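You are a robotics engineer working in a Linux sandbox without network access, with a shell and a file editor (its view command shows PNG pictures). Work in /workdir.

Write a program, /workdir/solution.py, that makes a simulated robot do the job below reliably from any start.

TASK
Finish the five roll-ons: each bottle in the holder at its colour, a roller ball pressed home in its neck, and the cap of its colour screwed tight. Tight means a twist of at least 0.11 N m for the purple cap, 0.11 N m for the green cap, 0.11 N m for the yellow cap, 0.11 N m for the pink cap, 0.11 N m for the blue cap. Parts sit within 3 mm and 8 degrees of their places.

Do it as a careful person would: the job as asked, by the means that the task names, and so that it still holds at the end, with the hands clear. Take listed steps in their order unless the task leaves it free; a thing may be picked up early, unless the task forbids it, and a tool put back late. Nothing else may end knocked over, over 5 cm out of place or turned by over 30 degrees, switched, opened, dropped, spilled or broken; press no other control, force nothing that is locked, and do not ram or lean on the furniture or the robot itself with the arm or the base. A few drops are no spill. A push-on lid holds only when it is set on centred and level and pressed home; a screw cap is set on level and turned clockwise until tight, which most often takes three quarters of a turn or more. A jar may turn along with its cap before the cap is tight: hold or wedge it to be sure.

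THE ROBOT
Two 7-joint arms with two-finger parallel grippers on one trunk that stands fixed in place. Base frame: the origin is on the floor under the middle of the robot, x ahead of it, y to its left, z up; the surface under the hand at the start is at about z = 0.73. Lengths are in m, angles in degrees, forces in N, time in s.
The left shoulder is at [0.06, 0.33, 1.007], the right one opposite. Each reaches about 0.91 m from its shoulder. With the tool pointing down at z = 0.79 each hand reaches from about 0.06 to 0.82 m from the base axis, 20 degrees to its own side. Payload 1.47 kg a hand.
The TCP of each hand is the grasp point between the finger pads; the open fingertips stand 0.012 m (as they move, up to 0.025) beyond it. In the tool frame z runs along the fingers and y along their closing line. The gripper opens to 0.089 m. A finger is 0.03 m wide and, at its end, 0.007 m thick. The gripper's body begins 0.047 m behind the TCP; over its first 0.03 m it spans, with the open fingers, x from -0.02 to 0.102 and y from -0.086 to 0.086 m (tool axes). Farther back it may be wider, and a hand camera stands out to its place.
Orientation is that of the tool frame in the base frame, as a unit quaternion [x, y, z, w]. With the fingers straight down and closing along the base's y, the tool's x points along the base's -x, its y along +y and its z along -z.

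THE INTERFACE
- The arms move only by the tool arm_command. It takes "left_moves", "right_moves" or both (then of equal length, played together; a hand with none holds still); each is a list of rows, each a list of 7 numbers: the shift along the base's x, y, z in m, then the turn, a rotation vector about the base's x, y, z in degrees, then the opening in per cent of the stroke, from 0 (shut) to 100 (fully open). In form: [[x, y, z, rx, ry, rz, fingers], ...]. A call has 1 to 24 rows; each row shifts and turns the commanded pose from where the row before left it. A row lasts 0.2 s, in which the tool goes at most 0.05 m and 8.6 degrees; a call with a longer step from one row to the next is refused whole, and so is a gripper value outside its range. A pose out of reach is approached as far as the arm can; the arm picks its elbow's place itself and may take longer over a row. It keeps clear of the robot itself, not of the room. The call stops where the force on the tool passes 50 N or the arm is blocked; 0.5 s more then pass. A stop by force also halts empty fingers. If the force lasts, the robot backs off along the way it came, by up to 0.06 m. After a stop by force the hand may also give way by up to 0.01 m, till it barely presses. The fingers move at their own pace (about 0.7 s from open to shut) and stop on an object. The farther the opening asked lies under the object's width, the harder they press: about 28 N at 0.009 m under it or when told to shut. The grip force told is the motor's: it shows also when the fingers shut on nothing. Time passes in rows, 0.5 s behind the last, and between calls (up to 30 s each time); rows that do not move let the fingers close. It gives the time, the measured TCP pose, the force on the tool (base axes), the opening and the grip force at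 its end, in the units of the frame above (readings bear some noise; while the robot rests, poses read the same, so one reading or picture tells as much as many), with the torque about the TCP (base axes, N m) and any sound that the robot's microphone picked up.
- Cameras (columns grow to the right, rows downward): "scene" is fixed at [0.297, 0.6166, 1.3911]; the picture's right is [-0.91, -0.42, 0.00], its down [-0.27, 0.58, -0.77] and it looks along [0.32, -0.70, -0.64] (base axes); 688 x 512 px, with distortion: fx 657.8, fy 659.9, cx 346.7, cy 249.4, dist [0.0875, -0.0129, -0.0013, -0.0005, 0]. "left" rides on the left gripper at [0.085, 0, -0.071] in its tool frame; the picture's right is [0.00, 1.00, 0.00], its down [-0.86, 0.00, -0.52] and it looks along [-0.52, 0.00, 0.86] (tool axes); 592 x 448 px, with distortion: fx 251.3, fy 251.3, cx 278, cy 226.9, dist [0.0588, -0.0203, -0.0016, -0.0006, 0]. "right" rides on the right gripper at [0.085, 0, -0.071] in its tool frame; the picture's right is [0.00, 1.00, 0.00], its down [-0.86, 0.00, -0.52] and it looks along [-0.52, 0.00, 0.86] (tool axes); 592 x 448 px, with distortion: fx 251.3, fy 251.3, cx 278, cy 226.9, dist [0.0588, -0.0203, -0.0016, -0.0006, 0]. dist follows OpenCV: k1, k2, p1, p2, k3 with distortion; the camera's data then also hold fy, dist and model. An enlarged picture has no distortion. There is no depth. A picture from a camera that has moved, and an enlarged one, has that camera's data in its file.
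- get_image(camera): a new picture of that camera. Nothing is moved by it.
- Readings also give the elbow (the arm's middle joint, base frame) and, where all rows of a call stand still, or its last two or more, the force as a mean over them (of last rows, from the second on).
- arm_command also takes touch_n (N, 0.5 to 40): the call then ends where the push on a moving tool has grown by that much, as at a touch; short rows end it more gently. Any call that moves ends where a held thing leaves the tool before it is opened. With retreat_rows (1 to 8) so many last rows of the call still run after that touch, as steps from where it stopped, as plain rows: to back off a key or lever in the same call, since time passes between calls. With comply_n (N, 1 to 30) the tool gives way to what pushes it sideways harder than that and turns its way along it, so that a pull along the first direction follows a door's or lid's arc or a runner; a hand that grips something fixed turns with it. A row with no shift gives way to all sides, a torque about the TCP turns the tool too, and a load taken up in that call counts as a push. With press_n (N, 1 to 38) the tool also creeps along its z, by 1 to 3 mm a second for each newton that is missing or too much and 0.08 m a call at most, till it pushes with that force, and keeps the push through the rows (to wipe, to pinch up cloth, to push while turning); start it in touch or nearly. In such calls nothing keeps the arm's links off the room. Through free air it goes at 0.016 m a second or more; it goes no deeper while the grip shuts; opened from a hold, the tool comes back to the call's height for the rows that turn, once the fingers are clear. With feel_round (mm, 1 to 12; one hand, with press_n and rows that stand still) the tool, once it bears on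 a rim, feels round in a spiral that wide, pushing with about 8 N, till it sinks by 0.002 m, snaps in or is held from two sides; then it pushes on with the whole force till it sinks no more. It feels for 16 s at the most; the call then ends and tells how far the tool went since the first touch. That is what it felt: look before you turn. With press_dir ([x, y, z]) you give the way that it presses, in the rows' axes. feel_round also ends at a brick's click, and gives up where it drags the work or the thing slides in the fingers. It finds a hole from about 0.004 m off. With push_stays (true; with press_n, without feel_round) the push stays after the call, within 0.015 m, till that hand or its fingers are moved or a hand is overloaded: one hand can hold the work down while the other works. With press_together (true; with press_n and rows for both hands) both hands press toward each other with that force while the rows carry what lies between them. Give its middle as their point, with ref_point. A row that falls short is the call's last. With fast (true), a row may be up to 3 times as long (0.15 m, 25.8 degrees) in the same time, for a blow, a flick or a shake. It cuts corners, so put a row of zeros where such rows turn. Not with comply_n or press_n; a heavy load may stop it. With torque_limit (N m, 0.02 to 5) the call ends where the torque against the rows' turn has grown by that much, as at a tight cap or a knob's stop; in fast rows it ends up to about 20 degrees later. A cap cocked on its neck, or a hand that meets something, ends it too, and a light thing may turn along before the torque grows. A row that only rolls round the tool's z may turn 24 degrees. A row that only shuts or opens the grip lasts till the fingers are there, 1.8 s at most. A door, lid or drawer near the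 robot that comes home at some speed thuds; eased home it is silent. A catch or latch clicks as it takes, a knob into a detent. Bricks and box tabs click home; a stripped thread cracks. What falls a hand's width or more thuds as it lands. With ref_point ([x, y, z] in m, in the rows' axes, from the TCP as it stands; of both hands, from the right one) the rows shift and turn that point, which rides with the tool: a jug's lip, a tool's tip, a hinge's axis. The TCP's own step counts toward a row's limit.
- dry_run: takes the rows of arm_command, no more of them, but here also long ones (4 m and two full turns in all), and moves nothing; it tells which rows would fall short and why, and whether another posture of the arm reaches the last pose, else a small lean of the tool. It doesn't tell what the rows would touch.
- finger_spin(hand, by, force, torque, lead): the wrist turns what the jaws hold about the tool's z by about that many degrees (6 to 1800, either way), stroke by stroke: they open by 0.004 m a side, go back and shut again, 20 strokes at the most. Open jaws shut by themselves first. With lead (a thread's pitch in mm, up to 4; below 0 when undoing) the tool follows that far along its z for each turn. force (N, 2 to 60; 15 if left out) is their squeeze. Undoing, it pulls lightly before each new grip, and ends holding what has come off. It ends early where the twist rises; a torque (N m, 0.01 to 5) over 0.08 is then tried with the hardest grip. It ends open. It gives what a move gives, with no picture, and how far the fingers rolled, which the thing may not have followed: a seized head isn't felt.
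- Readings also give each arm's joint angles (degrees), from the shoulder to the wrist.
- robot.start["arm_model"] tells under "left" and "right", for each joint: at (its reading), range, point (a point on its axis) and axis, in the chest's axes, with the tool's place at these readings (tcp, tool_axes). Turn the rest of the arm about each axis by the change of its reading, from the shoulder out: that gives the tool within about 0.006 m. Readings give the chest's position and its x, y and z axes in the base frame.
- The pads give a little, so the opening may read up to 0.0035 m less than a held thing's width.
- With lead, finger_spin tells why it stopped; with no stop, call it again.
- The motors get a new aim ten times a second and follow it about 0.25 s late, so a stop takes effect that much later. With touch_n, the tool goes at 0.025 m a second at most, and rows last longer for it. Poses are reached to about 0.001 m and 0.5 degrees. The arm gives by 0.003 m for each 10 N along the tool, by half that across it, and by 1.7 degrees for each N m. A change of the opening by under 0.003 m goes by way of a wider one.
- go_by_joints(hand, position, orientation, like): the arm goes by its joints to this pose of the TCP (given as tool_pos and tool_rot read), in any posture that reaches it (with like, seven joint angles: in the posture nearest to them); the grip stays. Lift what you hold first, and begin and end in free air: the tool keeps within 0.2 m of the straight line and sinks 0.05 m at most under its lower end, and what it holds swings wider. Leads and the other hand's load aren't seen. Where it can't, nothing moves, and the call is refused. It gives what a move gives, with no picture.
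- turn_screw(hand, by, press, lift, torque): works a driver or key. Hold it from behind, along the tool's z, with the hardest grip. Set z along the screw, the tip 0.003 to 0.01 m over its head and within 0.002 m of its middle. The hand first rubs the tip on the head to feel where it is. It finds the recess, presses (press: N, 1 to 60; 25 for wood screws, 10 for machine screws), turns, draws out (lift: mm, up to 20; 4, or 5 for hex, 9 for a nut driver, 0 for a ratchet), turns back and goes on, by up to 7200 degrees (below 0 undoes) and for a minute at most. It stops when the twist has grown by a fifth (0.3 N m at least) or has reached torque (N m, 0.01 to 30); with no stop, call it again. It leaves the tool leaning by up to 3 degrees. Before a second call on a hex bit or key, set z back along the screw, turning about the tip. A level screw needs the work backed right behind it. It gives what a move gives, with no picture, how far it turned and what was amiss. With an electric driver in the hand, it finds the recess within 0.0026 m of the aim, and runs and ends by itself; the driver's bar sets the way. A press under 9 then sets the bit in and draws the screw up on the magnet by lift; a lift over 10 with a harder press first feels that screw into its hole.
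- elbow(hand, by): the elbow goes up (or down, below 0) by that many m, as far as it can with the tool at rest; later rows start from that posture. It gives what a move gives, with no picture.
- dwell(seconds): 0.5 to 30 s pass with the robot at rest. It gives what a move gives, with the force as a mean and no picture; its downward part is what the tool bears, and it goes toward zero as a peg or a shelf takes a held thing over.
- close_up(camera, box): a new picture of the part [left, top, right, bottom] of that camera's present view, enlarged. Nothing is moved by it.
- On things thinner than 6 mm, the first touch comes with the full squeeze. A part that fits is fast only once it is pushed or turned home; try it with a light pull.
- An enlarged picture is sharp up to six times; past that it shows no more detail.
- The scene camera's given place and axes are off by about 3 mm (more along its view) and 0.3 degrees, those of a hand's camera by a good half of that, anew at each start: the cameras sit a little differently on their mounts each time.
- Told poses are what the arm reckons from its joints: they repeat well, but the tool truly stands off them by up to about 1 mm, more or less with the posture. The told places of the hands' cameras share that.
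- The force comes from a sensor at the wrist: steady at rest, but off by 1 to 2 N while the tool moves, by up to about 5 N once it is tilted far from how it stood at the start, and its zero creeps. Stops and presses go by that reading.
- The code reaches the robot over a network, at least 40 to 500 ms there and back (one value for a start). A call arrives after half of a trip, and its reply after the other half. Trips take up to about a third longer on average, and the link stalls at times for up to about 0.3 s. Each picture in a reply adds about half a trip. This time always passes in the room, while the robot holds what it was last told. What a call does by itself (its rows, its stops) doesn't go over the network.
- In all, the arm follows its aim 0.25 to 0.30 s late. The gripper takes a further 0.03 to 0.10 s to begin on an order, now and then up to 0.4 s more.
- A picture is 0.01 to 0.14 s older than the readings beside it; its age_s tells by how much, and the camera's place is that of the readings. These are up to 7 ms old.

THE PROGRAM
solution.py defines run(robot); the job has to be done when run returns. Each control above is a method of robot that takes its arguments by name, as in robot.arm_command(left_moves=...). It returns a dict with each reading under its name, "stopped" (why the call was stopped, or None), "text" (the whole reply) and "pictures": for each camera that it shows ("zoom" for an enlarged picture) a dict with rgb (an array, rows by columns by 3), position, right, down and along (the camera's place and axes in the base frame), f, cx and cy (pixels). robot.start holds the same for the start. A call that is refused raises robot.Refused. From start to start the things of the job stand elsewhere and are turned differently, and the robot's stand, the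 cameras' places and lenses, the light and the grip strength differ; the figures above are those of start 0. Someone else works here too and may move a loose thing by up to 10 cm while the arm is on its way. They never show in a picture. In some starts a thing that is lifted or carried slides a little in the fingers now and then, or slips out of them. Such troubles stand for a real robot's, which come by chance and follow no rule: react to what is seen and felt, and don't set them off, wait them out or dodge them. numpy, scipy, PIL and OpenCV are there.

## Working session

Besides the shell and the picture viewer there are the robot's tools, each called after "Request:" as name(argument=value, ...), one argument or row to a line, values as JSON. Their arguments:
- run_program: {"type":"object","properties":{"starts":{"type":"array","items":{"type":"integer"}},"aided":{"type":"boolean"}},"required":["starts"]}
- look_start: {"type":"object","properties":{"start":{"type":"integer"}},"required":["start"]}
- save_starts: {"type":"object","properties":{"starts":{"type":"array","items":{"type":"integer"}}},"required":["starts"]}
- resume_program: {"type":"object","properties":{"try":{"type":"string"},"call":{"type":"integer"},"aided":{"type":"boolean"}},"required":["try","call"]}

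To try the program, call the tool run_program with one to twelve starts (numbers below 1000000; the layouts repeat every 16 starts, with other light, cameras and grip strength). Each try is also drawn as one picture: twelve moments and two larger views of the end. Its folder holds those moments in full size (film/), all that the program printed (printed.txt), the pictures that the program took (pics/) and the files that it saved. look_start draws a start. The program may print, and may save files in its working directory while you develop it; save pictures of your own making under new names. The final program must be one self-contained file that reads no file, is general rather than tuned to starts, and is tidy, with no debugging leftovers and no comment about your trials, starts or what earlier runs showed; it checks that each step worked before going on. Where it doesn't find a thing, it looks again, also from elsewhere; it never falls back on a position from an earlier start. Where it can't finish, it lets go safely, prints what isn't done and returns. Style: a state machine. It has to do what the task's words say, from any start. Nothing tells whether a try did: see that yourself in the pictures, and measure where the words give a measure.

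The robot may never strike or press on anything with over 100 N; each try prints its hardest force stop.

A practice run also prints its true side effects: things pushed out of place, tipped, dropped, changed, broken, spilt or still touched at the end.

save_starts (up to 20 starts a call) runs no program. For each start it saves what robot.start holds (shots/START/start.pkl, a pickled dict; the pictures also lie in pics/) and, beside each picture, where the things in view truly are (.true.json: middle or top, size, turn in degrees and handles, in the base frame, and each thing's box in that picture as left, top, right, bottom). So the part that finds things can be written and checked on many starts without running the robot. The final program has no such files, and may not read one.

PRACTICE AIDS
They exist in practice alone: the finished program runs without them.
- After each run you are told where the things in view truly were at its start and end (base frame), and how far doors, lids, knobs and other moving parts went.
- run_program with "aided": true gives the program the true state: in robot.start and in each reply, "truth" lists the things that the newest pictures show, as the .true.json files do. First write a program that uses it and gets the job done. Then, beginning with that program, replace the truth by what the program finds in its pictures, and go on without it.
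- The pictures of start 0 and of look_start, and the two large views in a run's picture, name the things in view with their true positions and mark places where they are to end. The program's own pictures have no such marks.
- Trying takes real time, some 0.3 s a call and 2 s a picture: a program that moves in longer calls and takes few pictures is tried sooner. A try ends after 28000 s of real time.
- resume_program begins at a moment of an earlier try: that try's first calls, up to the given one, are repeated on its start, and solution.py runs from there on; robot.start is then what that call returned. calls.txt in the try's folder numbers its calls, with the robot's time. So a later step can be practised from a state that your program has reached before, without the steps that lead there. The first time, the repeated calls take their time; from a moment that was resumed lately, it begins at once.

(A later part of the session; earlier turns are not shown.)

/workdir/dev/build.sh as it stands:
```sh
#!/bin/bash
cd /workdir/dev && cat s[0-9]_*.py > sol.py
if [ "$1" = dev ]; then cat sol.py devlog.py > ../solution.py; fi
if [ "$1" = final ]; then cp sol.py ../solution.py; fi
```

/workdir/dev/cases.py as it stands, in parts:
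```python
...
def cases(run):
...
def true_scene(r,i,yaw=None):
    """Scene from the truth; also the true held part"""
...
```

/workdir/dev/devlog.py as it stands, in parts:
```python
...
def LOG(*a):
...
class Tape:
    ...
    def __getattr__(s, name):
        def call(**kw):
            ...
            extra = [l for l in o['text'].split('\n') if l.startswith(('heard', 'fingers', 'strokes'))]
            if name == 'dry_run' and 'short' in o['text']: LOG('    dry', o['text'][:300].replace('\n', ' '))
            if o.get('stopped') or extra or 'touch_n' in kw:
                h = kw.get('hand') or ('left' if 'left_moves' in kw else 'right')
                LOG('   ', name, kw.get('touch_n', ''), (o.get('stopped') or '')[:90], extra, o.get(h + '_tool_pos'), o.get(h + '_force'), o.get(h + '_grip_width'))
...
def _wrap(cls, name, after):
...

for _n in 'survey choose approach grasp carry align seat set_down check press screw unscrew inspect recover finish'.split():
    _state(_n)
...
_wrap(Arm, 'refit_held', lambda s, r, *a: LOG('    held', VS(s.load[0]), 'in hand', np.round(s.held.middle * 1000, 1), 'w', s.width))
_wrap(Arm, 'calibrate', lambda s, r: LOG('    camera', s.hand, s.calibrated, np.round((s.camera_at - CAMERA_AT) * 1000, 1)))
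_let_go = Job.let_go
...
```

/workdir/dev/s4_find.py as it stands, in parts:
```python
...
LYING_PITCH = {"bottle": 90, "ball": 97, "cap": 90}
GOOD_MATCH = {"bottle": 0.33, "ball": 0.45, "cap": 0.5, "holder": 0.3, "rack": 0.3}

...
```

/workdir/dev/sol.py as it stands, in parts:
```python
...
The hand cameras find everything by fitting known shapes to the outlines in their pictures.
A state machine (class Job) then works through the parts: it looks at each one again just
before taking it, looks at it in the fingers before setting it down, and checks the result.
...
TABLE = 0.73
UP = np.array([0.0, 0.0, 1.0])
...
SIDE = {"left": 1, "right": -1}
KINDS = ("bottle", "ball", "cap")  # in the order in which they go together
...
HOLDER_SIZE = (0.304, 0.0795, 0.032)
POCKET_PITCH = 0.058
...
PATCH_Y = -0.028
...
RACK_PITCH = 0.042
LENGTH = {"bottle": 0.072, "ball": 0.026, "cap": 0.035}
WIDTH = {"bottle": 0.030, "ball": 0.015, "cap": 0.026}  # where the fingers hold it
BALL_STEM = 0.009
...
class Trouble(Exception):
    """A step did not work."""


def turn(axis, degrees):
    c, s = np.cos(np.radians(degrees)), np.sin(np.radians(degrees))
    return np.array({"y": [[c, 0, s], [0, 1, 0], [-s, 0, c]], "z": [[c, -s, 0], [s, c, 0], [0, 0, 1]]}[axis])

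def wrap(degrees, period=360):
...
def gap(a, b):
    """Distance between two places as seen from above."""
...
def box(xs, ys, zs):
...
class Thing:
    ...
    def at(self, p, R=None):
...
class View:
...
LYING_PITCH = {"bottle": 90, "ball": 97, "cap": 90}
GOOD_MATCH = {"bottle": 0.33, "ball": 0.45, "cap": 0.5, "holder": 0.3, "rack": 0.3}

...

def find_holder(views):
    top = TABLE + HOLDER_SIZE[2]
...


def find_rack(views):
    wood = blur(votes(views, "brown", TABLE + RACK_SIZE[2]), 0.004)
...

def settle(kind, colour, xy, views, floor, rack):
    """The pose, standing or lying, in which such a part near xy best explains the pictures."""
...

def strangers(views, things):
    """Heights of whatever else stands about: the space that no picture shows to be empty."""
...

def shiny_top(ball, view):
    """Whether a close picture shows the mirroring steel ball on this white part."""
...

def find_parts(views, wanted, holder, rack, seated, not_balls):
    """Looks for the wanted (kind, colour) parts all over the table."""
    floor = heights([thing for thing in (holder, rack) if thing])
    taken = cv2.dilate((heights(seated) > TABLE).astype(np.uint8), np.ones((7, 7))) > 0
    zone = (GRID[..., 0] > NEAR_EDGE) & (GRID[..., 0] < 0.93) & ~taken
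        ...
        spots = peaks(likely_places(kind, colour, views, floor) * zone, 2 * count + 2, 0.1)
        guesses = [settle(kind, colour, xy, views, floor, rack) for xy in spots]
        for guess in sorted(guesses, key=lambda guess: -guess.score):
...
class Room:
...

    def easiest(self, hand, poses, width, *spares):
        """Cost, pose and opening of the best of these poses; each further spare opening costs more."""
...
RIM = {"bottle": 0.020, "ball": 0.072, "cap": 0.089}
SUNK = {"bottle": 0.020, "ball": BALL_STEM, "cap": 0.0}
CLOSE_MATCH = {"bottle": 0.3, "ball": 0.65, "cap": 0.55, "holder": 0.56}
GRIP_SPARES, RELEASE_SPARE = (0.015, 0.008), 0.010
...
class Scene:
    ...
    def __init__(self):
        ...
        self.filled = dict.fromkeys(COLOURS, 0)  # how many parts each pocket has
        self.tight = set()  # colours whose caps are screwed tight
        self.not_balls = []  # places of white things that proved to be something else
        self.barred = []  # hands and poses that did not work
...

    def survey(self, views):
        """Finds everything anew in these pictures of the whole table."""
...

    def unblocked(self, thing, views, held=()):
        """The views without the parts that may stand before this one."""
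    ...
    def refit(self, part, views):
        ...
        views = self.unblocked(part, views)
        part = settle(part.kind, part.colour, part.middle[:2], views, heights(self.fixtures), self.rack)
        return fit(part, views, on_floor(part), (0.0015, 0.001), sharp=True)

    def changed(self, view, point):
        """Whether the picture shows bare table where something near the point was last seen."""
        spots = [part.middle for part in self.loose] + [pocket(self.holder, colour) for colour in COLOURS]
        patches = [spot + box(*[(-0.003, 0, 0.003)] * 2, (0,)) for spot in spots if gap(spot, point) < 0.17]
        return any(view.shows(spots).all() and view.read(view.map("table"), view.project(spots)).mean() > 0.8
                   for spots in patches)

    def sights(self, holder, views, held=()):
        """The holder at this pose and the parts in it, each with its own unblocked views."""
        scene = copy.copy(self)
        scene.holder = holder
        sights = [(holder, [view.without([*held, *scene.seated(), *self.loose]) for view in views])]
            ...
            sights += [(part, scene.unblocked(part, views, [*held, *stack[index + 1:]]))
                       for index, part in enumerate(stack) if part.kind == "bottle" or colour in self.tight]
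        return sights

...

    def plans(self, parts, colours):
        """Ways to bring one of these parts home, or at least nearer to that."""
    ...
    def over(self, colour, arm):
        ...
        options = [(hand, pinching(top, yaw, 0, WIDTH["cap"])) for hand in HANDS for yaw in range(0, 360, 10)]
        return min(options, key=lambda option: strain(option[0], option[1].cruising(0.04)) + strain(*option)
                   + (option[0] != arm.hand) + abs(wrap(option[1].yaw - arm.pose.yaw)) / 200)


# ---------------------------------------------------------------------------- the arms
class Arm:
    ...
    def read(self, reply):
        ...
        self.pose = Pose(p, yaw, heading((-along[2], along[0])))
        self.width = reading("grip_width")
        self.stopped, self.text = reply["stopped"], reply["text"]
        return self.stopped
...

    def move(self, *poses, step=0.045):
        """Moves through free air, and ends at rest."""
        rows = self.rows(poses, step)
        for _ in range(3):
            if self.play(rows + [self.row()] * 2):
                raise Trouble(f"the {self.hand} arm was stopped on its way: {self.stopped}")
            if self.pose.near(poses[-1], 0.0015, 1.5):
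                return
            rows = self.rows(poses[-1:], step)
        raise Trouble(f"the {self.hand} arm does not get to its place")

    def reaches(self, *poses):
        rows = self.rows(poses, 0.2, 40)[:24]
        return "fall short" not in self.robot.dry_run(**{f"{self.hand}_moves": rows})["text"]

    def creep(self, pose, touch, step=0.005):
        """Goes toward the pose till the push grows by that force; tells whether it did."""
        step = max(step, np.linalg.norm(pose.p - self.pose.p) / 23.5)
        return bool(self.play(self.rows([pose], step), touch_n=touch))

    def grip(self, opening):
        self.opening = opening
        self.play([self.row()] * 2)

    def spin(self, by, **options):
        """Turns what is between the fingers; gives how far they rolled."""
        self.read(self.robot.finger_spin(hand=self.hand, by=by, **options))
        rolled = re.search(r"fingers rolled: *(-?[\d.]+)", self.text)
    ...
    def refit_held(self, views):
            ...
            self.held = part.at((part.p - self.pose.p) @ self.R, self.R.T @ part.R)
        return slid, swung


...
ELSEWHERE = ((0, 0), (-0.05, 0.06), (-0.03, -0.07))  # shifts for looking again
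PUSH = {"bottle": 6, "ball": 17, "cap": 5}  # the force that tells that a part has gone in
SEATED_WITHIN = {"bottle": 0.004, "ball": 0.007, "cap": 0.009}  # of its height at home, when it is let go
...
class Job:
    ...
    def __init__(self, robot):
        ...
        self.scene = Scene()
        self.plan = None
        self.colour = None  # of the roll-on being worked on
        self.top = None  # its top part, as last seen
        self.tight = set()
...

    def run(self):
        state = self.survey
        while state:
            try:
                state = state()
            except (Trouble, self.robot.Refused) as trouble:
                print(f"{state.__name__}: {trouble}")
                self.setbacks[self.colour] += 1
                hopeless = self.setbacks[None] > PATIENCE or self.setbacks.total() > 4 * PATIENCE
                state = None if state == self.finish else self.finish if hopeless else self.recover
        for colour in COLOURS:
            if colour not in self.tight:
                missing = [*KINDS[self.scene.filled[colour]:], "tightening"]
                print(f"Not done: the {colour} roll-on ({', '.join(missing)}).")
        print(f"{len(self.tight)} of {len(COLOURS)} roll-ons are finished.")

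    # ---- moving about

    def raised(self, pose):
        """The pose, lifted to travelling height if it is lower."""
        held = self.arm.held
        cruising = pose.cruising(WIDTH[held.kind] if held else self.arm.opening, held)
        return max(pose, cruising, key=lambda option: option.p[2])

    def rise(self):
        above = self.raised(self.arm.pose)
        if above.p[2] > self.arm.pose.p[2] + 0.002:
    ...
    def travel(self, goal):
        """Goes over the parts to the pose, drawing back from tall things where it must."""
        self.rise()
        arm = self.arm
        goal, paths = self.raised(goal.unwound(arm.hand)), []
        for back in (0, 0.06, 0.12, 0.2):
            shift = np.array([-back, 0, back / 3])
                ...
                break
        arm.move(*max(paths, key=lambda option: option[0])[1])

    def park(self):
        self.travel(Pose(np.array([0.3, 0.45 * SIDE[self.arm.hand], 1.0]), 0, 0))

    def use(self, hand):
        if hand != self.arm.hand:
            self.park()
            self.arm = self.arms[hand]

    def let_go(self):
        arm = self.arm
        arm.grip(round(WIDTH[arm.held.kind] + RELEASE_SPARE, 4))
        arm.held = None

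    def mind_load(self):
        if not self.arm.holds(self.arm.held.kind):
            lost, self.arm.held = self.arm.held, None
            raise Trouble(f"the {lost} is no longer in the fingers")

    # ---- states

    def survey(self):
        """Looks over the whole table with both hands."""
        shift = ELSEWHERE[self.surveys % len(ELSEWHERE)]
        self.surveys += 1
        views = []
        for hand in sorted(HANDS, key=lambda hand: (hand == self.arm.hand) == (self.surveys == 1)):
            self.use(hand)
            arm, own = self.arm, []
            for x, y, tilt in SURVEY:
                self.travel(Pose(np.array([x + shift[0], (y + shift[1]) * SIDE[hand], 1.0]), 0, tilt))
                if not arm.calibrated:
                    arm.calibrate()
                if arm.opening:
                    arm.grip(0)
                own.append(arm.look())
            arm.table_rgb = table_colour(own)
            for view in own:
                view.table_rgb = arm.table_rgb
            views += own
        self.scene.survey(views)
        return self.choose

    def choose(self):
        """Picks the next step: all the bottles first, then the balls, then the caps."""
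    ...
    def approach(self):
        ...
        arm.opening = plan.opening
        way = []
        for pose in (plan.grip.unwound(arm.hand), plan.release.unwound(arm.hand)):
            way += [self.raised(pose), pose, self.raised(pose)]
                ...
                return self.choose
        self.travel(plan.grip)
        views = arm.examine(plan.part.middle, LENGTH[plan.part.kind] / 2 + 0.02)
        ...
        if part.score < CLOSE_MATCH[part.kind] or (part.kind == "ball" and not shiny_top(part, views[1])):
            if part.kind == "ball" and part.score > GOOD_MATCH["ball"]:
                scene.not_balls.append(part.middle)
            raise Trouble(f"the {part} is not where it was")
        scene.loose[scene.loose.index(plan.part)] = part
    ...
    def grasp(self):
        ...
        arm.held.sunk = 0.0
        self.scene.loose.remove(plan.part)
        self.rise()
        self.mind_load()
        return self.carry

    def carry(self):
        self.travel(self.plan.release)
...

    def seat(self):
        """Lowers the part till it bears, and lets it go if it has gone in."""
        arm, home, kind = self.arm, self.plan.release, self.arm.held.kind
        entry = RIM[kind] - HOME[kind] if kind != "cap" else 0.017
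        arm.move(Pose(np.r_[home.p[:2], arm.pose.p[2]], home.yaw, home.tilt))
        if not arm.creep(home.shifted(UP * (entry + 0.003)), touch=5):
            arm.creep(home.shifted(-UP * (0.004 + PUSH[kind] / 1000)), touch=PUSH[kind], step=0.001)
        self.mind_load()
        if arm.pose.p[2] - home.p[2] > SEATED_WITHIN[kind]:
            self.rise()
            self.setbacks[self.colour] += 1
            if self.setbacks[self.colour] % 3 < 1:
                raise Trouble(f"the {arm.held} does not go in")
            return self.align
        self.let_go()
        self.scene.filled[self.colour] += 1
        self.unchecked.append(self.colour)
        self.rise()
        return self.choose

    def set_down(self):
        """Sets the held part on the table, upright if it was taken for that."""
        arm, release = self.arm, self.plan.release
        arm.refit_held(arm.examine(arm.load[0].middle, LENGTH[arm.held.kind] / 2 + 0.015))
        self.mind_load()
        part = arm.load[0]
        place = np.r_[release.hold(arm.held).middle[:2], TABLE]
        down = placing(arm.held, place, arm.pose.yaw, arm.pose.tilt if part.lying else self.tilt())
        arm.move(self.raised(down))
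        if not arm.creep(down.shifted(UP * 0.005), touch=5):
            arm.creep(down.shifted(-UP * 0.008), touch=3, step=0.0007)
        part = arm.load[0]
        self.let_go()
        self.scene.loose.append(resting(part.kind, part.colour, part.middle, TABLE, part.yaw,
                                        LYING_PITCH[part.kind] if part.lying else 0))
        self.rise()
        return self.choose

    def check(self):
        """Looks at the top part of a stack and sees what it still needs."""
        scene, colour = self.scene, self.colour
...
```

```bash
cd /workdir; python3 - <<'E'
def edit(p,*pairs):
    s=open(p).read()
    for a,b in pairs:
        if isinstance(a,tuple):
            i=s.index(a[0]); j=s.index(a[1],i) if a[1] else len(s); s=s[:i]+b+s[j:]
        else:
            assert s.count(a)==1,(p,a,s.count(a)); s=s.replace(a,b)
    open(p,'w').write(s)

edit('dev/s1_shapes.py',('''    """A step did not work."""
''','''    """A step did not work."""


class OutOfReach(Trouble):
    """An arm did not get to the pose asked for."""
'''))

edit('dev/s4_find.py',
(('def find_holder','def find_rack'),'''def holder_guesses(views, known):
    """Rough poses of the holder. Its marks are read when it is first seen."""
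    top = TABLE + HOLDER_SIZE[2]
    marks, body = blur(votes(views, "colour", top), 0.004), blur(votes(views, "white", top), 0.004)
    along = (np.arange(5) - 2) * POCKET_PITCH
    xy, yaw = best_placement([(marks, (x, PATCH_Y)) for x in along]
                             + [(0.5 * body, (x, -PATCH_Y)) for x in along]
                             + [(-0.5 * body, (x, y)) for x in along[::2] for y in (-0.05, 0.05)])
    if known:
        return [standing("holder", known.colour, *pose)
                for pose in ((known.p, TABLE, known.yaw), (xy, TABLE, yaw), (xy, TABLE, yaw + 180))]
    holder = standing("holder", None, xy, TABLE, yaw)
    spots = cell(holder.world([patch(index).mean(0) for index in range(5)]))
    reading = np.array([blur(votes(views, colour, top), 0.004)[spots] for colour in COLOURS])
    order = max(itertools.permutations(range(5)), key=lambda order: reading[order, range(5)].sum())
    holder.colour = [COLOURS[index] for index in order]
    return [holder]


'''),
(('def settle','def strangers'),'''def settle(kind, colour, xy, views, fixtures):
    """The pose, standing or lying, in which such a part near xy best explains the pictures."""
    level, sunk = float(heights(fixtures)[cell(xy)]), 0.0
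    views = [view for view in views if view.shows(np.r_[xy, level + 0.01])]
    views = sorted(views, key=lambda view: -view.scale(np.r_[xy, level]))[:4]
    for fixture in fixtures:
        takes, pitch = HOLES[fixture.kind]
        holes = fixture.world(box((np.arange(5) - 2) * pitch, (0,), (0,)))
        if kind == takes and min(gap(hole, xy) for hole in holes) < 0.009:
            sunk = SUNK[kind]

    def best(guesses):
        return best_fit(fit(guess, views, on_floor(guess), (0.008, 0.005, 0.003)) for guess in guesses)

    yaws = (0, 30, 60) if kind == "bottle" else (0,)
    thing = best(standing(kind, colour, xy, level - sunk, yaw, sunk) for yaw in yaws)
    lying = best(resting(kind, colour, xy, level, yaw, LYING_PITCH[kind]) for yaw in range(0, 360, 45))
    return lying if lying.score > thing.score + 0.02 else thing


'''),
('''def find_parts(views, wanted, holder, rack, seated, not_balls):''','''def likeness(part, views):
    """How much the place of a seated part has that part's own look in the pictures, 0 to 1."""
    pixels = [np.zeros(1)]
    for view in views:
        pieces, name, _ = features(part, view)[-1]
        pieces = pieces[1:2] if part.kind == "ball" else pieces  # its flange, which hides the dark neck
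        pixels.append(view.map(name)[view.cover(map(part.world, pieces)) & (view.clear > 0.9)])
    return np.concatenate(pixels).mean()


def find_parts(views, wanted, fixtures, seated, not_balls):'''),
("    floor = heights([thing for thing in (holder, rack) if thing])\n","    floor = heights(fixtures)\n"),
("settle(kind, colour, xy, views, floor, rack) for","settle(kind, colour, xy, views, fixtures) for"),
('''GOOD_MATCH = {''','''HOLES = {"holder": ("bottle", POCKET_PITCH), "rack": ("ball", RACK_PITCH)}
SUNK = {"bottle": 0.020, "ball": BALL_STEM, "cap": 0.0}  # how deep a part stands in its hole
GOOD_MATCH = {'''),
)

edit('dev/s6_scene.py',
('''SUNK = {"bottle": 0.020, "ball": BALL_STEM, "cap": 0.0}
''',''),
('''CLOSE_MATCH = {''','''LIKENESS = {"bottle": 0.35, "ball": 0.6, "cap": 0.6}  # above which a seated part counts as seen
CLOSE_MATCH = {'''),
('''        self.tight = set()  # colours whose caps are screwed tight
''','''        self.fast = set()  # (kind, colour) of the balls that are pressed home and the caps that are tight
'''),
(('    def survey','    def unblocked'),'''    def restack(self, colour, count):
        self.filled[colour] = count
        self.fast -= {(kind, colour) for kind in KINDS[count:]}

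    def survey(self, views):
        """Finds everything anew in these pictures of the whole table."""
        self.loose = []
        holder = best_fit(fit_together(self.sights(guess, views), on_floor(guess), (0.01, 0.006, 0.004))
                          for guess in holder_guesses(views, self.holder))
        if holder.score < GOOD_MATCH["holder"]:
            raise Trouble("the holder is not to be seen")
        self.holder, self.rack = holder, find_rack(views)
        wanted = [(kind, None if kind == "ball" else colour)
                  for colour in COLOURS for kind in KINDS[self.filled[colour]:]]
        self.loose = find_parts(views, wanted, self.fixtures, self.seated(), self.not_balls)
        self.strangers = strangers(views, self.fixtures + self.seated() + self.loose)
        self.overhead = Room(self.strangers)

'''),
("views, heights(self.fixtures), self.rack)","views, self.fixtures)"),
('''if part.kind == "bottle" or colour in self.tight]''','''
                       if part.kind == "bottle" or (part.kind == "cap" and ("cap", colour) in self.fast)]'''),
("for index, part in enumerate(stack) \n","for index, part in enumerate(stack)\n"),
(('    def easiest','    def plans'),'''    def count(self, colour, views):
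        """How many parts close pictures show in this colour's stack."""
        for count in (3, 2, 1):
            part = self.seat(KINDS[count - 1], colour)
            if likeness(part, self.unblocked(part, views)) > LIKENESS[part.kind]:
                return count
        return 0

    def allowed(self, hand, pose):
        return not any(hand == who and pose.near(barred, 0.02, 20) for who, barred in self.barred)

    def easiest(self, room, hand, poses, kind, *spares):
        return room.easiest(hand, [pose for pose in poses if self.allowed(hand, pose)], WIDTH[kind], *spares)

'''),
(('        return min(options, key',None),'''        return min(options, key=lambda option: strain(option[0], option[1].cruising(0.04)) + strain(*option)
                   + (option[0] != arm.hand) + abs(wrap(option[1].yaw - arm.pose.yaw)) / 200
                   + 100 * (not self.allowed(*option)))
'''),
)

edit('dev/s7_arm.py',
('''        self.width = reading("grip_width")
''','''        self.width, self.swivel = reading("grip_width"), reading("joint angles")[2]
'''),
(('    def move(','    def grip('),'''    def move(self, *poses, step=0.045):
        """Moves through free air, and ends at rest."""
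        rows = self.rows(poses, step)
        for _ in range(3):
            if self.play(rows + [self.row()] * 2):
                raise Trouble(f"the {self.hand} arm was stopped on its way: {self.stopped}")
            if self.pose.near(poses[-1], 0.002, 1.5):
                return
            self.raise_elbow()
            rows = self.rows(poses[-1:], step)
        raise OutOfReach(f"the {self.hand} arm does not get to its place")

    def raise_elbow(self):
        """Keeps the elbow up; left alone, it drifts outward till a joint is at its limit."""
        if not -20 < self.swivel < 35:
            self.read(self.robot.elbow(hand=self.hand, by=0.1))

    def creep(self, *poses, touch, step=0.005):
        """Goes through the poses till the push grows by that force; tells whether it did."""
        step = max(step, np.linalg.norm(poses[-1].p - self.pose.p) / (24 - len(poses)))
        if self.play(self.rows(poses, step), touch_n=touch):
            return True
        if np.linalg.norm(self.pose.p - poses[-1].p) > 0.004 and "out of reach" in self.text:
            raise OutOfReach(f"the {self.hand} arm does not get down to its place")
        return False

'''),
("        return slid, swung\n",""),
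)

edit('dev/s8_job.py',
(('PUSH = {','class Job'),'''PUSH = {"bottle": 6, "ball": 20, "cap": 5}  # the force that tells that a part has gone in
# Heights over a part's home: where it meets the rim if it is off its line, and where it bears if it has gone in.
CATCHES_AT = {"bottle": 0.020, "ball": 0.009, "cap": 0.015}
BEARS_BETWEEN = {"bottle": (-0.006, 0.006), "ball": (-0.005, 0.0065), "cap": (0.0, 0.0095)}
NUDGE = {"bottle": 0.0025, "ball": 0.0018, "cap": 0.0012}  # the step of feeling for the way in
NUDGES = ((0, 0), (-1, 0), (1, 0), (0, 1), (0, -1), (-1.2, 1.2), (1.2, -1.2), (-1.2, -1.2), (1.2, 1.2))
PROUD = 0.0025  # a part that stands higher than this is not home
PRESS_FORCE = 30
TWIST, THREAD_PITCH = 0.2, 2.5
PARK = (0.3, 0.45, 1.0)  # x, y to its side, z
PARK_JOINTS = [0, -22, 0, 136, 0, 66, 0]
PATIENCE = 10  # setbacks with one roll-on before it is given up


'''),
("        self.tight = set()\n",""),
("        self.plan = None\n","        self.plan = None\n        self.goal = None  # the pose that the arm last set out for\n"),
(('    def run(self):','    # ---- moving about'),'''    def run(self):
        state = self.survey
        while state:
            try:
                state = state()
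            except (Trouble, self.robot.Refused) as trouble:
                print(f"{state.__name__}: {trouble}")
                if isinstance(trouble, OutOfReach):
                    self.scene.barred.append((self.arm.hand, self.goal))
                self.setbacks[self.colour] += 1
                hopeless = self.setbacks[None] > PATIENCE or self.setbacks.total() > 4 * PATIENCE
                state = None if state == self.finish else self.finish if hopeless else self.recover
        self.report()

    def report(self):
        scene, finished = self.scene, 0
        for colour in COLOURS:
            faults = [f"no {kind}" for kind in KINDS[scene.filled[colour]:]]
            faults += [f"the {kind} is loose" for kind in KINDS[1:scene.filled[colour]]
                       if (kind, colour) not in scene.fast]
            if faults:
                print(f"Not done: the {colour} roll-on ({', '.join(faults)}).")
            finished += not faults
        print(f"{finished} of {len(COLOURS)} roll-ons are finished.")

'''),
('''        self.rise()
        arm = self.arm
        goal, paths = self.raised(goal.unwound(arm.hand)), []
''','''        arm, self.goal = self.arm, goal
        self.rise()
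        arm.raise_elbow()
        goal, paths = self.raised(goal.unwound(arm.hand)), []
'''),
(('        arm.move(*max(paths','    def use('),'''        arm.move(*max(paths, key=lambda option: option[0])[1])
        arm.raise_elbow()

    def park(self):
        arm = self.arm
        place = np.array(PARK) * (1, SIDE[arm.hand], 1)
        try:
            self.travel(Pose(place, 0, 0))
        except OutOfReach:
            arm.read(self.robot.go_by_joints(hand=arm.hand, position=place.tolist(), orientation=[1, 0, 0, 0],
                                             like=PARK_JOINTS))

'''),
(('    def mind_load','    # ---- states'),'''    def mind_load(self):
        if not self.arm.holds(self.arm.held.kind):
            raise Trouble(f"the {self.arm.held} is no longer in the fingers")

    def take_hold(self, part):
        """Shuts the fingers on the part between them and lifts it."""
        arm, opening = self.arm, max(self.arm.opening, WIDTH[part.kind] + RELEASE_SPARE)
        arm.grip(0)
        if not arm.holds(part.kind):
            arm.grip(opening)
            raise Trouble(f"the fingers did not shut on the {part}")
        arm.held = arm.pose.take(part)
        arm.held.p[1] -= arm.held.middle[1]
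        arm.held.sunk = 0.0
        self.rise()
        self.mind_load()

    def straddle(self):
        """Brings the open fingers down around the top part of the stack."""
        arm, kind = self.arm, self.top.kind
        grip = pinching(self.top.world((0, 0, GRIP_AT[kind])), arm.pose.yaw, 0, WIDTH[kind])
        arm.opening = 0.04
        arm.move(self.raised(grip))
        if arm.creep(grip, touch=5):
            raise Trouble(f"the fingers touched something on their way to the {self.top}")

    def review(self, *colours):
        self.unchecked += [colour for colour in colours if colour not in self.unchecked]

'''),
('''            self.setbacks[self.colour] += 1
            raise Trouble(f"no {KINDS[level]}''','''            self.setbacks[self.colour] += 1
            self.review(*colours)
            del scene.not_balls[:-1]
            raise Trouble(f"no {KINDS[level]}'''),
(('        way = []\n','        self.travel(plan.grip)'),''),
('''            if part.kind == "ball" and part.score > GOOD_MATCH["ball"]:
                scene.not_balls.append(part.middle)
''','''            if part.kind == "ball" and not bare(views[0], plan.part.middle):
                scene.not_balls.append(plan.part.middle)
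'''),
(('        arm.grip(0)\n        if not arm.holds(plan.part.kind)','    def carry'),'''        self.scene.loose.remove(plan.part)
        self.take_hold(plan.part)
        return self.carry

'''),
(('    def seat(self):',None),'''    def seat(self):
        """Lowers the part till it bears, feels around if that is on a rim, and lets it go once it is in."""
        arm, colour, kind = self.arm, self.colour, self.arm.held.kind
        self.review(colour)
        for nudge in NUDGES:
            home = self.plan.release.shifted(turn("z", arm.pose.yaw)[:, :2] @ nudge * NUDGE[kind])
            above = home.shifted(UP * (CATCHES_AT[kind] + 0.005))
            arm.move(above.shifted(UP * max(arm.pose.p[2] - above.p[2], 0)))
            if not arm.creep(above, touch=5):
                arm.creep(above.shifted(-UP * 0.003), home.shifted(-UP * (0.007 + PUSH[kind] / 1000)),
                          touch=PUSH[kind], step=0.001)
            self.mind_load()
            height, snapped = arm.pose.p[2] - home.p[2], kind == "ball" and "snap" in arm.text
            if height < BEARS_BETWEEN[kind][0]:
                break
            if snapped or height < BEARS_BETWEEN[kind][1]:
                self.let_go()
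                self.scene.filled[colour] += 1
                if snapped:
                    self.scene.fast.add((kind, colour))
                self.rise()
                return self.choose
        raise Trouble(f"the {arm.held} does not go in")

    def set_down(self):
        """Sets the held part on a bare spot of the table, upright if it was taken for that."""
        arm = self.arm
        place = np.r_[self.plan.release.hold(arm.held).middle[:2], TABLE]
        views = arm.examine(arm.load[0].middle, LENGTH[arm.held.kind] / 2 + 0.015)
        self.mind_load()
        if not bare(views[0].without(arm.load), place, 0.015):
            self.scene.block(place)
            raise Trouble(f"the spot for the {arm.held} is taken")
        arm.refit_held(views)
        down = placing(arm.held, place, arm.pose.yaw, arm.pose.tilt if arm.load[0].lying else self.tilt())
        arm.move(self.raised(down))
        if not arm.creep(down.shifted(UP * 0.008), touch=5):
            arm.creep(down.shifted(-UP * 0.008), touch=3, step=0.0007)
        part = arm.load[0]
        self.let_go()
        self.scene.loose.append(resting(part.kind, part.colour, part.middle, TABLE, part.yaw,
                                        LYING_PITCH[part.kind] if part.lying else 0))
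        self.rise()
        return self.choose

    def check(self):
        """Looks at a stack and sees what its top part still needs."""
        scene, colour = self.scene, self.colour
        kind = KINDS[max(scene.filled[colour] - 1, 0)]
        hand, pose = scene.over(colour, self.arm)
        self.use(hand)
        self.arm.opening = 0.04
        self.travel(pose)
        views = self.arm.examine(scene.seat(kind, colour).middle, LENGTH[kind] / 2 + 0.02)
        scene.refit_holder(views)
        count, expected = scene.count(colour, views), scene.filled[colour]
        if count != expected:
            scene.restack(colour, count)
            raise Trouble(f"the {colour} stack has {count} parts, not {expected}")
        if count:
            self.top = scene.refit_seated(kind, colour, views, rise=0.005)
            proud = self.top.p[2] - scene.seat(kind, colour).p[2] > PROUD
            if kind != "bottle" and (kind, colour) not in scene.fast:
                return self.press if kind == "ball" else self.screw
            if kind != "ball" and proud:
                self.setbacks[colour] += 1
                return self.press if kind == "bottle" else self.retake
        self.unchecked.remove(colour)
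        return self.choose

    def press(self):
        """Pushes the top part home with the shut fingertips, and feels whether it got there."""
        arm, scene, kind = self.arm, self.scene, self.top.kind
        top = np.r_[self.top.p[:2], scene.seat(kind, self.colour).p[2] + LENGTH[kind]]
        home = pinching(top, arm.pose.yaw, 0, 0)
        arm.grip(0)
        arm.move(self.raised(home))
        arm.creep(home.shifted(UP * 0.01), touch=5)
        arm.creep(home.shifted(-UP * 0.035), touch=PRESS_FORCE, step=0.001)
        height = arm.pose.p[2] - home.p[2]
        self.rise()
        if abs(height) > PROUD:
            self.setbacks[self.colour] += 1
            return self.retake if height > 0 else self.choose
        if kind == "ball":
            scene.fast.add((kind, self.colour))
        return self.choose

    def screw(self):
        """Turns the cap till the twist has risen well above what is asked."""
        self.straddle()
        for _ in range(2):
            self.arm.spin(1080, force=15, torque=TWIST, lead=THREAD_PITCH)
            if self.arm.stopped:
                break
        tight = "rose to the torque" in (self.arm.stopped or "")
        self.rise()
        if not tight:
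            self.setbacks[self.colour] += 1
            return self.retake
        self.scene.fast.add(("cap", self.colour))
        return self.check

    def retake(self):
        """Takes off a top part that will not go home, so as to set it on afresh."""
        arm, scene, top = self.arm, self.scene, self.top
        self.straddle()
        if top.kind == "cap":
            scene.fast.discard(("cap", self.colour))
            start = arm.pose.p
            arm.spin(-1080, force=30, lead=-THREAD_PITCH)
            top = top.at(top.p + arm.pose.p - start)
        self.plan = Plan(0, arm.hand, top, arm.pose, arm.opening, arm.pose, self.colour)
        self.take_hold(top)
        scene.restack(self.colour, KINDS.index(top.kind))
        return self.align

    def inspect(self):
        """Has every roll-on looked at once more."""
        self.inspected = True
        self.review(*COLOURS)
        return self.choose

    def empty_hand(self):
        """Sets a held part down on a free spot. One that was lost may have fallen into its seat."""
        arm = self.arm
        if arm.held and not arm.holds(arm.held.kind):
            arm.held = None
            self.review(self.colour)
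        if arm.held:
            room = self.scene.room()
            poses = [placing(arm.held, spot, yaw, arm.pose.tilt)
                     for spot in room.free_spots() for yaw in range(0, 360, 30)]
            release = self.scene.easiest(room, arm.hand, poses, arm.held.kind, RELEASE_SPARE)[1]
            self.plan.release = release or self.plan.grip
            self.travel(self.plan.release)
            self.set_down()

    def recover(self):
        self.empty_hand()
        self.rise()
        return self.survey

    def finish(self):
        """Lets go of what is held, if need be right below, and takes the hands clear."""
        arm = self.arm
        try:
            self.empty_hand()
        except Trouble:
            if arm.held:
                arm.creep(Pose(np.r_[arm.pose.p[:2], TABLE], arm.pose.yaw, arm.pose.tilt), touch=4)
                self.let_go()
        self.park()


def run(robot):
    Job(robot).run()
'''),
)
edit('dev/s6_scene.py',
(('    def changed','    def sights'),'''    def changed(self, view, point):
        """Whether the picture shows bare table where something near the point was last seen."""
        spots = [part.middle for part in self.loose] + [pocket(self.holder, colour) for colour in COLOURS]
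        return any(gap(spot, point) < 0.17 and view.shows(spot) and bare(view, spot) for spot in spots)

    def block(self, spot):
        """Notes that something unknown stands at this spot."""
        near = np.hypot(*np.moveaxis(GRID - spot[:2], 2, 0)) < 0.03
        self.strangers[near] = np.maximum(self.strangers[near], TABLE + LENGTH["bottle"])

'''))
edit('dev/s4_find.py',('def shiny_top','''def bare(view, point, radius=0.003):
    """Whether the picture, as far as it shows that place, has nothing but table there."""
    spots = point + box(*[np.linspace(-radius, radius, 7)] * 2, (0,))
    table = view.read(view.map("table"), view.project(spots[view.shows(spots)]))
    return table.sum() >= 0.8 * len(table)


def shiny_top'''))
edit('dev/devlog.py',("press screw unscrew inspect","press screw retake inspect"),
("_wrap(Arm, 'calibrate'","_wrap(Scene, 'count', lambda s, r, c, v: LOG('    count', r, [round(float(likeness(s.seat(k, c), s.unblocked(s.seat(k, c), v))), 2) for k in KINDS]))\n_wrap(Arm, 'calibrate'"),
("            if name == 'dry_run' and 'short' in o['text']: LOG('    dry', o['text'][:300].replace('\\n', ' '))\n","            if name in ('elbow', 'go_by_joints'): LOG('    ', name, o[kw['hand'] + '_joint angles'])\n"))
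E
dev/build.sh dev; python3 -c "import solution"; python3 -m pyflakes dev/sol.py 2>&1 | head
cat > tmp/a9.py <<'E'
import sys,time; sys.path.insert(0,'/workdir/dev')
from cases import *
out={}
for run in sys.argv[1:]:
    r,C=cases(run); y0=float(re.search(r'holder .*? yaw (\S+)',' '.join(r.log[:6]))[1])
    for i,st,col in C:
        if st!='CHECK' and i%3: continue
        sc,held=true_scene(r,i,y0); V=[r.view(i-1),r.view(i)]
        sc.refit_holder(V,held)
        out.setdefault((st,sc.filled[col]),[]).append([round(float(likeness(sc.seat(k,col),sc.unblocked(sc.seat(k,col),V,held))),2) for k in KINDS])
for k in sorted(out): print(k,len(out[k]),'min',np.min(out[k],0),'max',np.max(out[k],0))
E
python3 tmp/a9.py 009_start2 009_start0 009_start6
```

```text
python3.13: No module named pyflakes
('ALIGN', 0) 25 min [0. 0. 0.] max [0.98 1.   0.44]
('ALIGN', 1) 9 min [0.78 0.   0.  ] max [0.97 0.02 0.07]
('ALIGN', 2) 4 min [0.69 0.72 0.  ] max [0.97 0.93 0.03]
('CHECK', 1) 13 min [0.72 0.   0.  ] max [1.   0.04 0.01]
('CHECK', 2) 15 min [0.75 0.78 0.  ] max [1.   0.92 0.02]
('CHECK', 3) 10 min [0.9 0.  0.8] max [0.98 0.36 0.99]
```

```bash
cd /workdir; cat > dev/ed.py <<'E'
def edit(p,*pairs):
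    p='/workdir/dev/'+p; s=open(p).read()
    for a,b in pairs:
        if isinstance(a,tuple):
            i=s.index(a[0]); j=s.index(a[1],i) if a[1] else len(s); s=s[:i]+b+s[j:]
        else:
            assert s.count(a)==1,(p,a,s.count(a)); s=s.replace(a,b)
    open(p,'w').write(s)
E
cd dev; python3 - <<'E'
from ed import edit
edit('s6_scene.py',(('        for count in (3, 2, 1):','    def allowed'),'''        parts = [self.seat(kind, colour) for kind in KINDS]
        bottle, ball, cap = (likeness(part, self.unblocked(part, views)) > LIKENESS[part.kind] for part in parts)
        return 0 if not bottle else 3 if cap else 2 if ball else 1

'''))
E
cd ..; dev/build.sh dev
cat > tmp/b1.py <<'E'
import sys,time; sys.path.insert(0,'/workdir/dev')
from cases import *
def surveys(r):
    S=[int(l[1:5]) for l in r.log if ' SURVEY ' in l]; out=[]
    for s in S:
        I=[]
        for i in range(s+1,len(r.L)):
            n,k,o=r.L[i]
            if n=='get_image' and r.arm(i).width<0.01: I.append(i)
            if len(I)==8: out.append(I); break
    return out
if __name__=='__main__':
  for run in sys.argv[1:]:
    r=Rec(run); y0=float(re.search(r'holder .*? yaw (\S+)',' '.join(r.log[:6]))[1])
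    for n,I in enumerate(surveys(r)[::2]):
        sc,_=true_scene(r,I[-1],y0); H=sc.holder; T=list(sc.loose); V=[r.view(i) for i in I]
        sc.holder=H.at(H.p+(0.05,0.06,0)) if n else None; t0=time.time()
        sc.survey(V)
        print(run,I[0],list(sc.filled.values()),((sc.holder.p-H.p)*1e3).round(1),round(sc.holder.yaw-y0,1),round(sc.holder.score,2),len(sc.loose),15-sum(sc.filled.values()),'minscore',round(min(p.score for p in sc.loose),2),round(time.time()-t0,1))
E
python3 tmp/b1.py 009_start2 009_start0 > tmp/o1.txt & python3 tmp/b1.py 009_start6 > tmp/o2.txt; wait; cat tmp/o1.txt tmp/o2.txt
```

```text
009_start2 8 [0, 0, 0, 0, 0] [0.7 0.8 0. ] -0.0 0.86 15 15 minscore 0.58 9.0
009_start0 7 [0, 0, 0, 0, 0] [-0.5 -1.2  0. ] 0.0 0.95 15 15 minscore 0.65 7.7
009_start0 439 [2, 2, 2, 2, 2] [ 0.1 -1.2  0. ] -0.2 0.85 5 5 minscore 0.88 3.0
009_start0 481 [2, 2, 2, 2, 2] [ 0.2 -1.2  0. ] 0.1 0.89 5 5 minscore 0.83 2.8
009_start0 523 [2, 2, 2, 2, 2] [ 0.2 -1.2  0. ] 0.0 0.78 5 5 minscore 0.91 3.1
009_start6 7 [0, 0, 0, 0, 0] [0.8 1.  0. ] 0.1 0.87 15 15 minscore 0.55 9.0
009_start6 148 [0, 0, 0, 0, 0] [0.9 0.9 0. ] 0.1 0.9 15 15 minscore 0.46 7.3
009_start6 368 [0, 0, 1, 0, 1] [0.8 0.8 0. ] 0.3 0.9 13 13 minscore 0.52 5.5
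009_start6 458 [0, 0, 1, 0, 1] [0.6 0.7 0. ] 0.2 0.85 13 13 minscore 0.55 5.7
009_start6 612 [0, 2, 2, 0, 1] [0.8 0.8 0. ] 0.0 0.83 10 10 minscore 0.72 4.8
009_start6 746 [0, 2, 2, 0, 2] [0.9 1.1 0. ] 0.2 0.87 9 9 minscore 0.7 4.5
```

```bash
cd /workdir; sed -i 's/"cap": 0.5, "holder": 0.3, "rack"/"cap": 0.5, "holder": 0.5, "rack"/' dev/s4_find.py; dev/build.sh dev; python3 -c "import solution"
```

```text
(no output)
```

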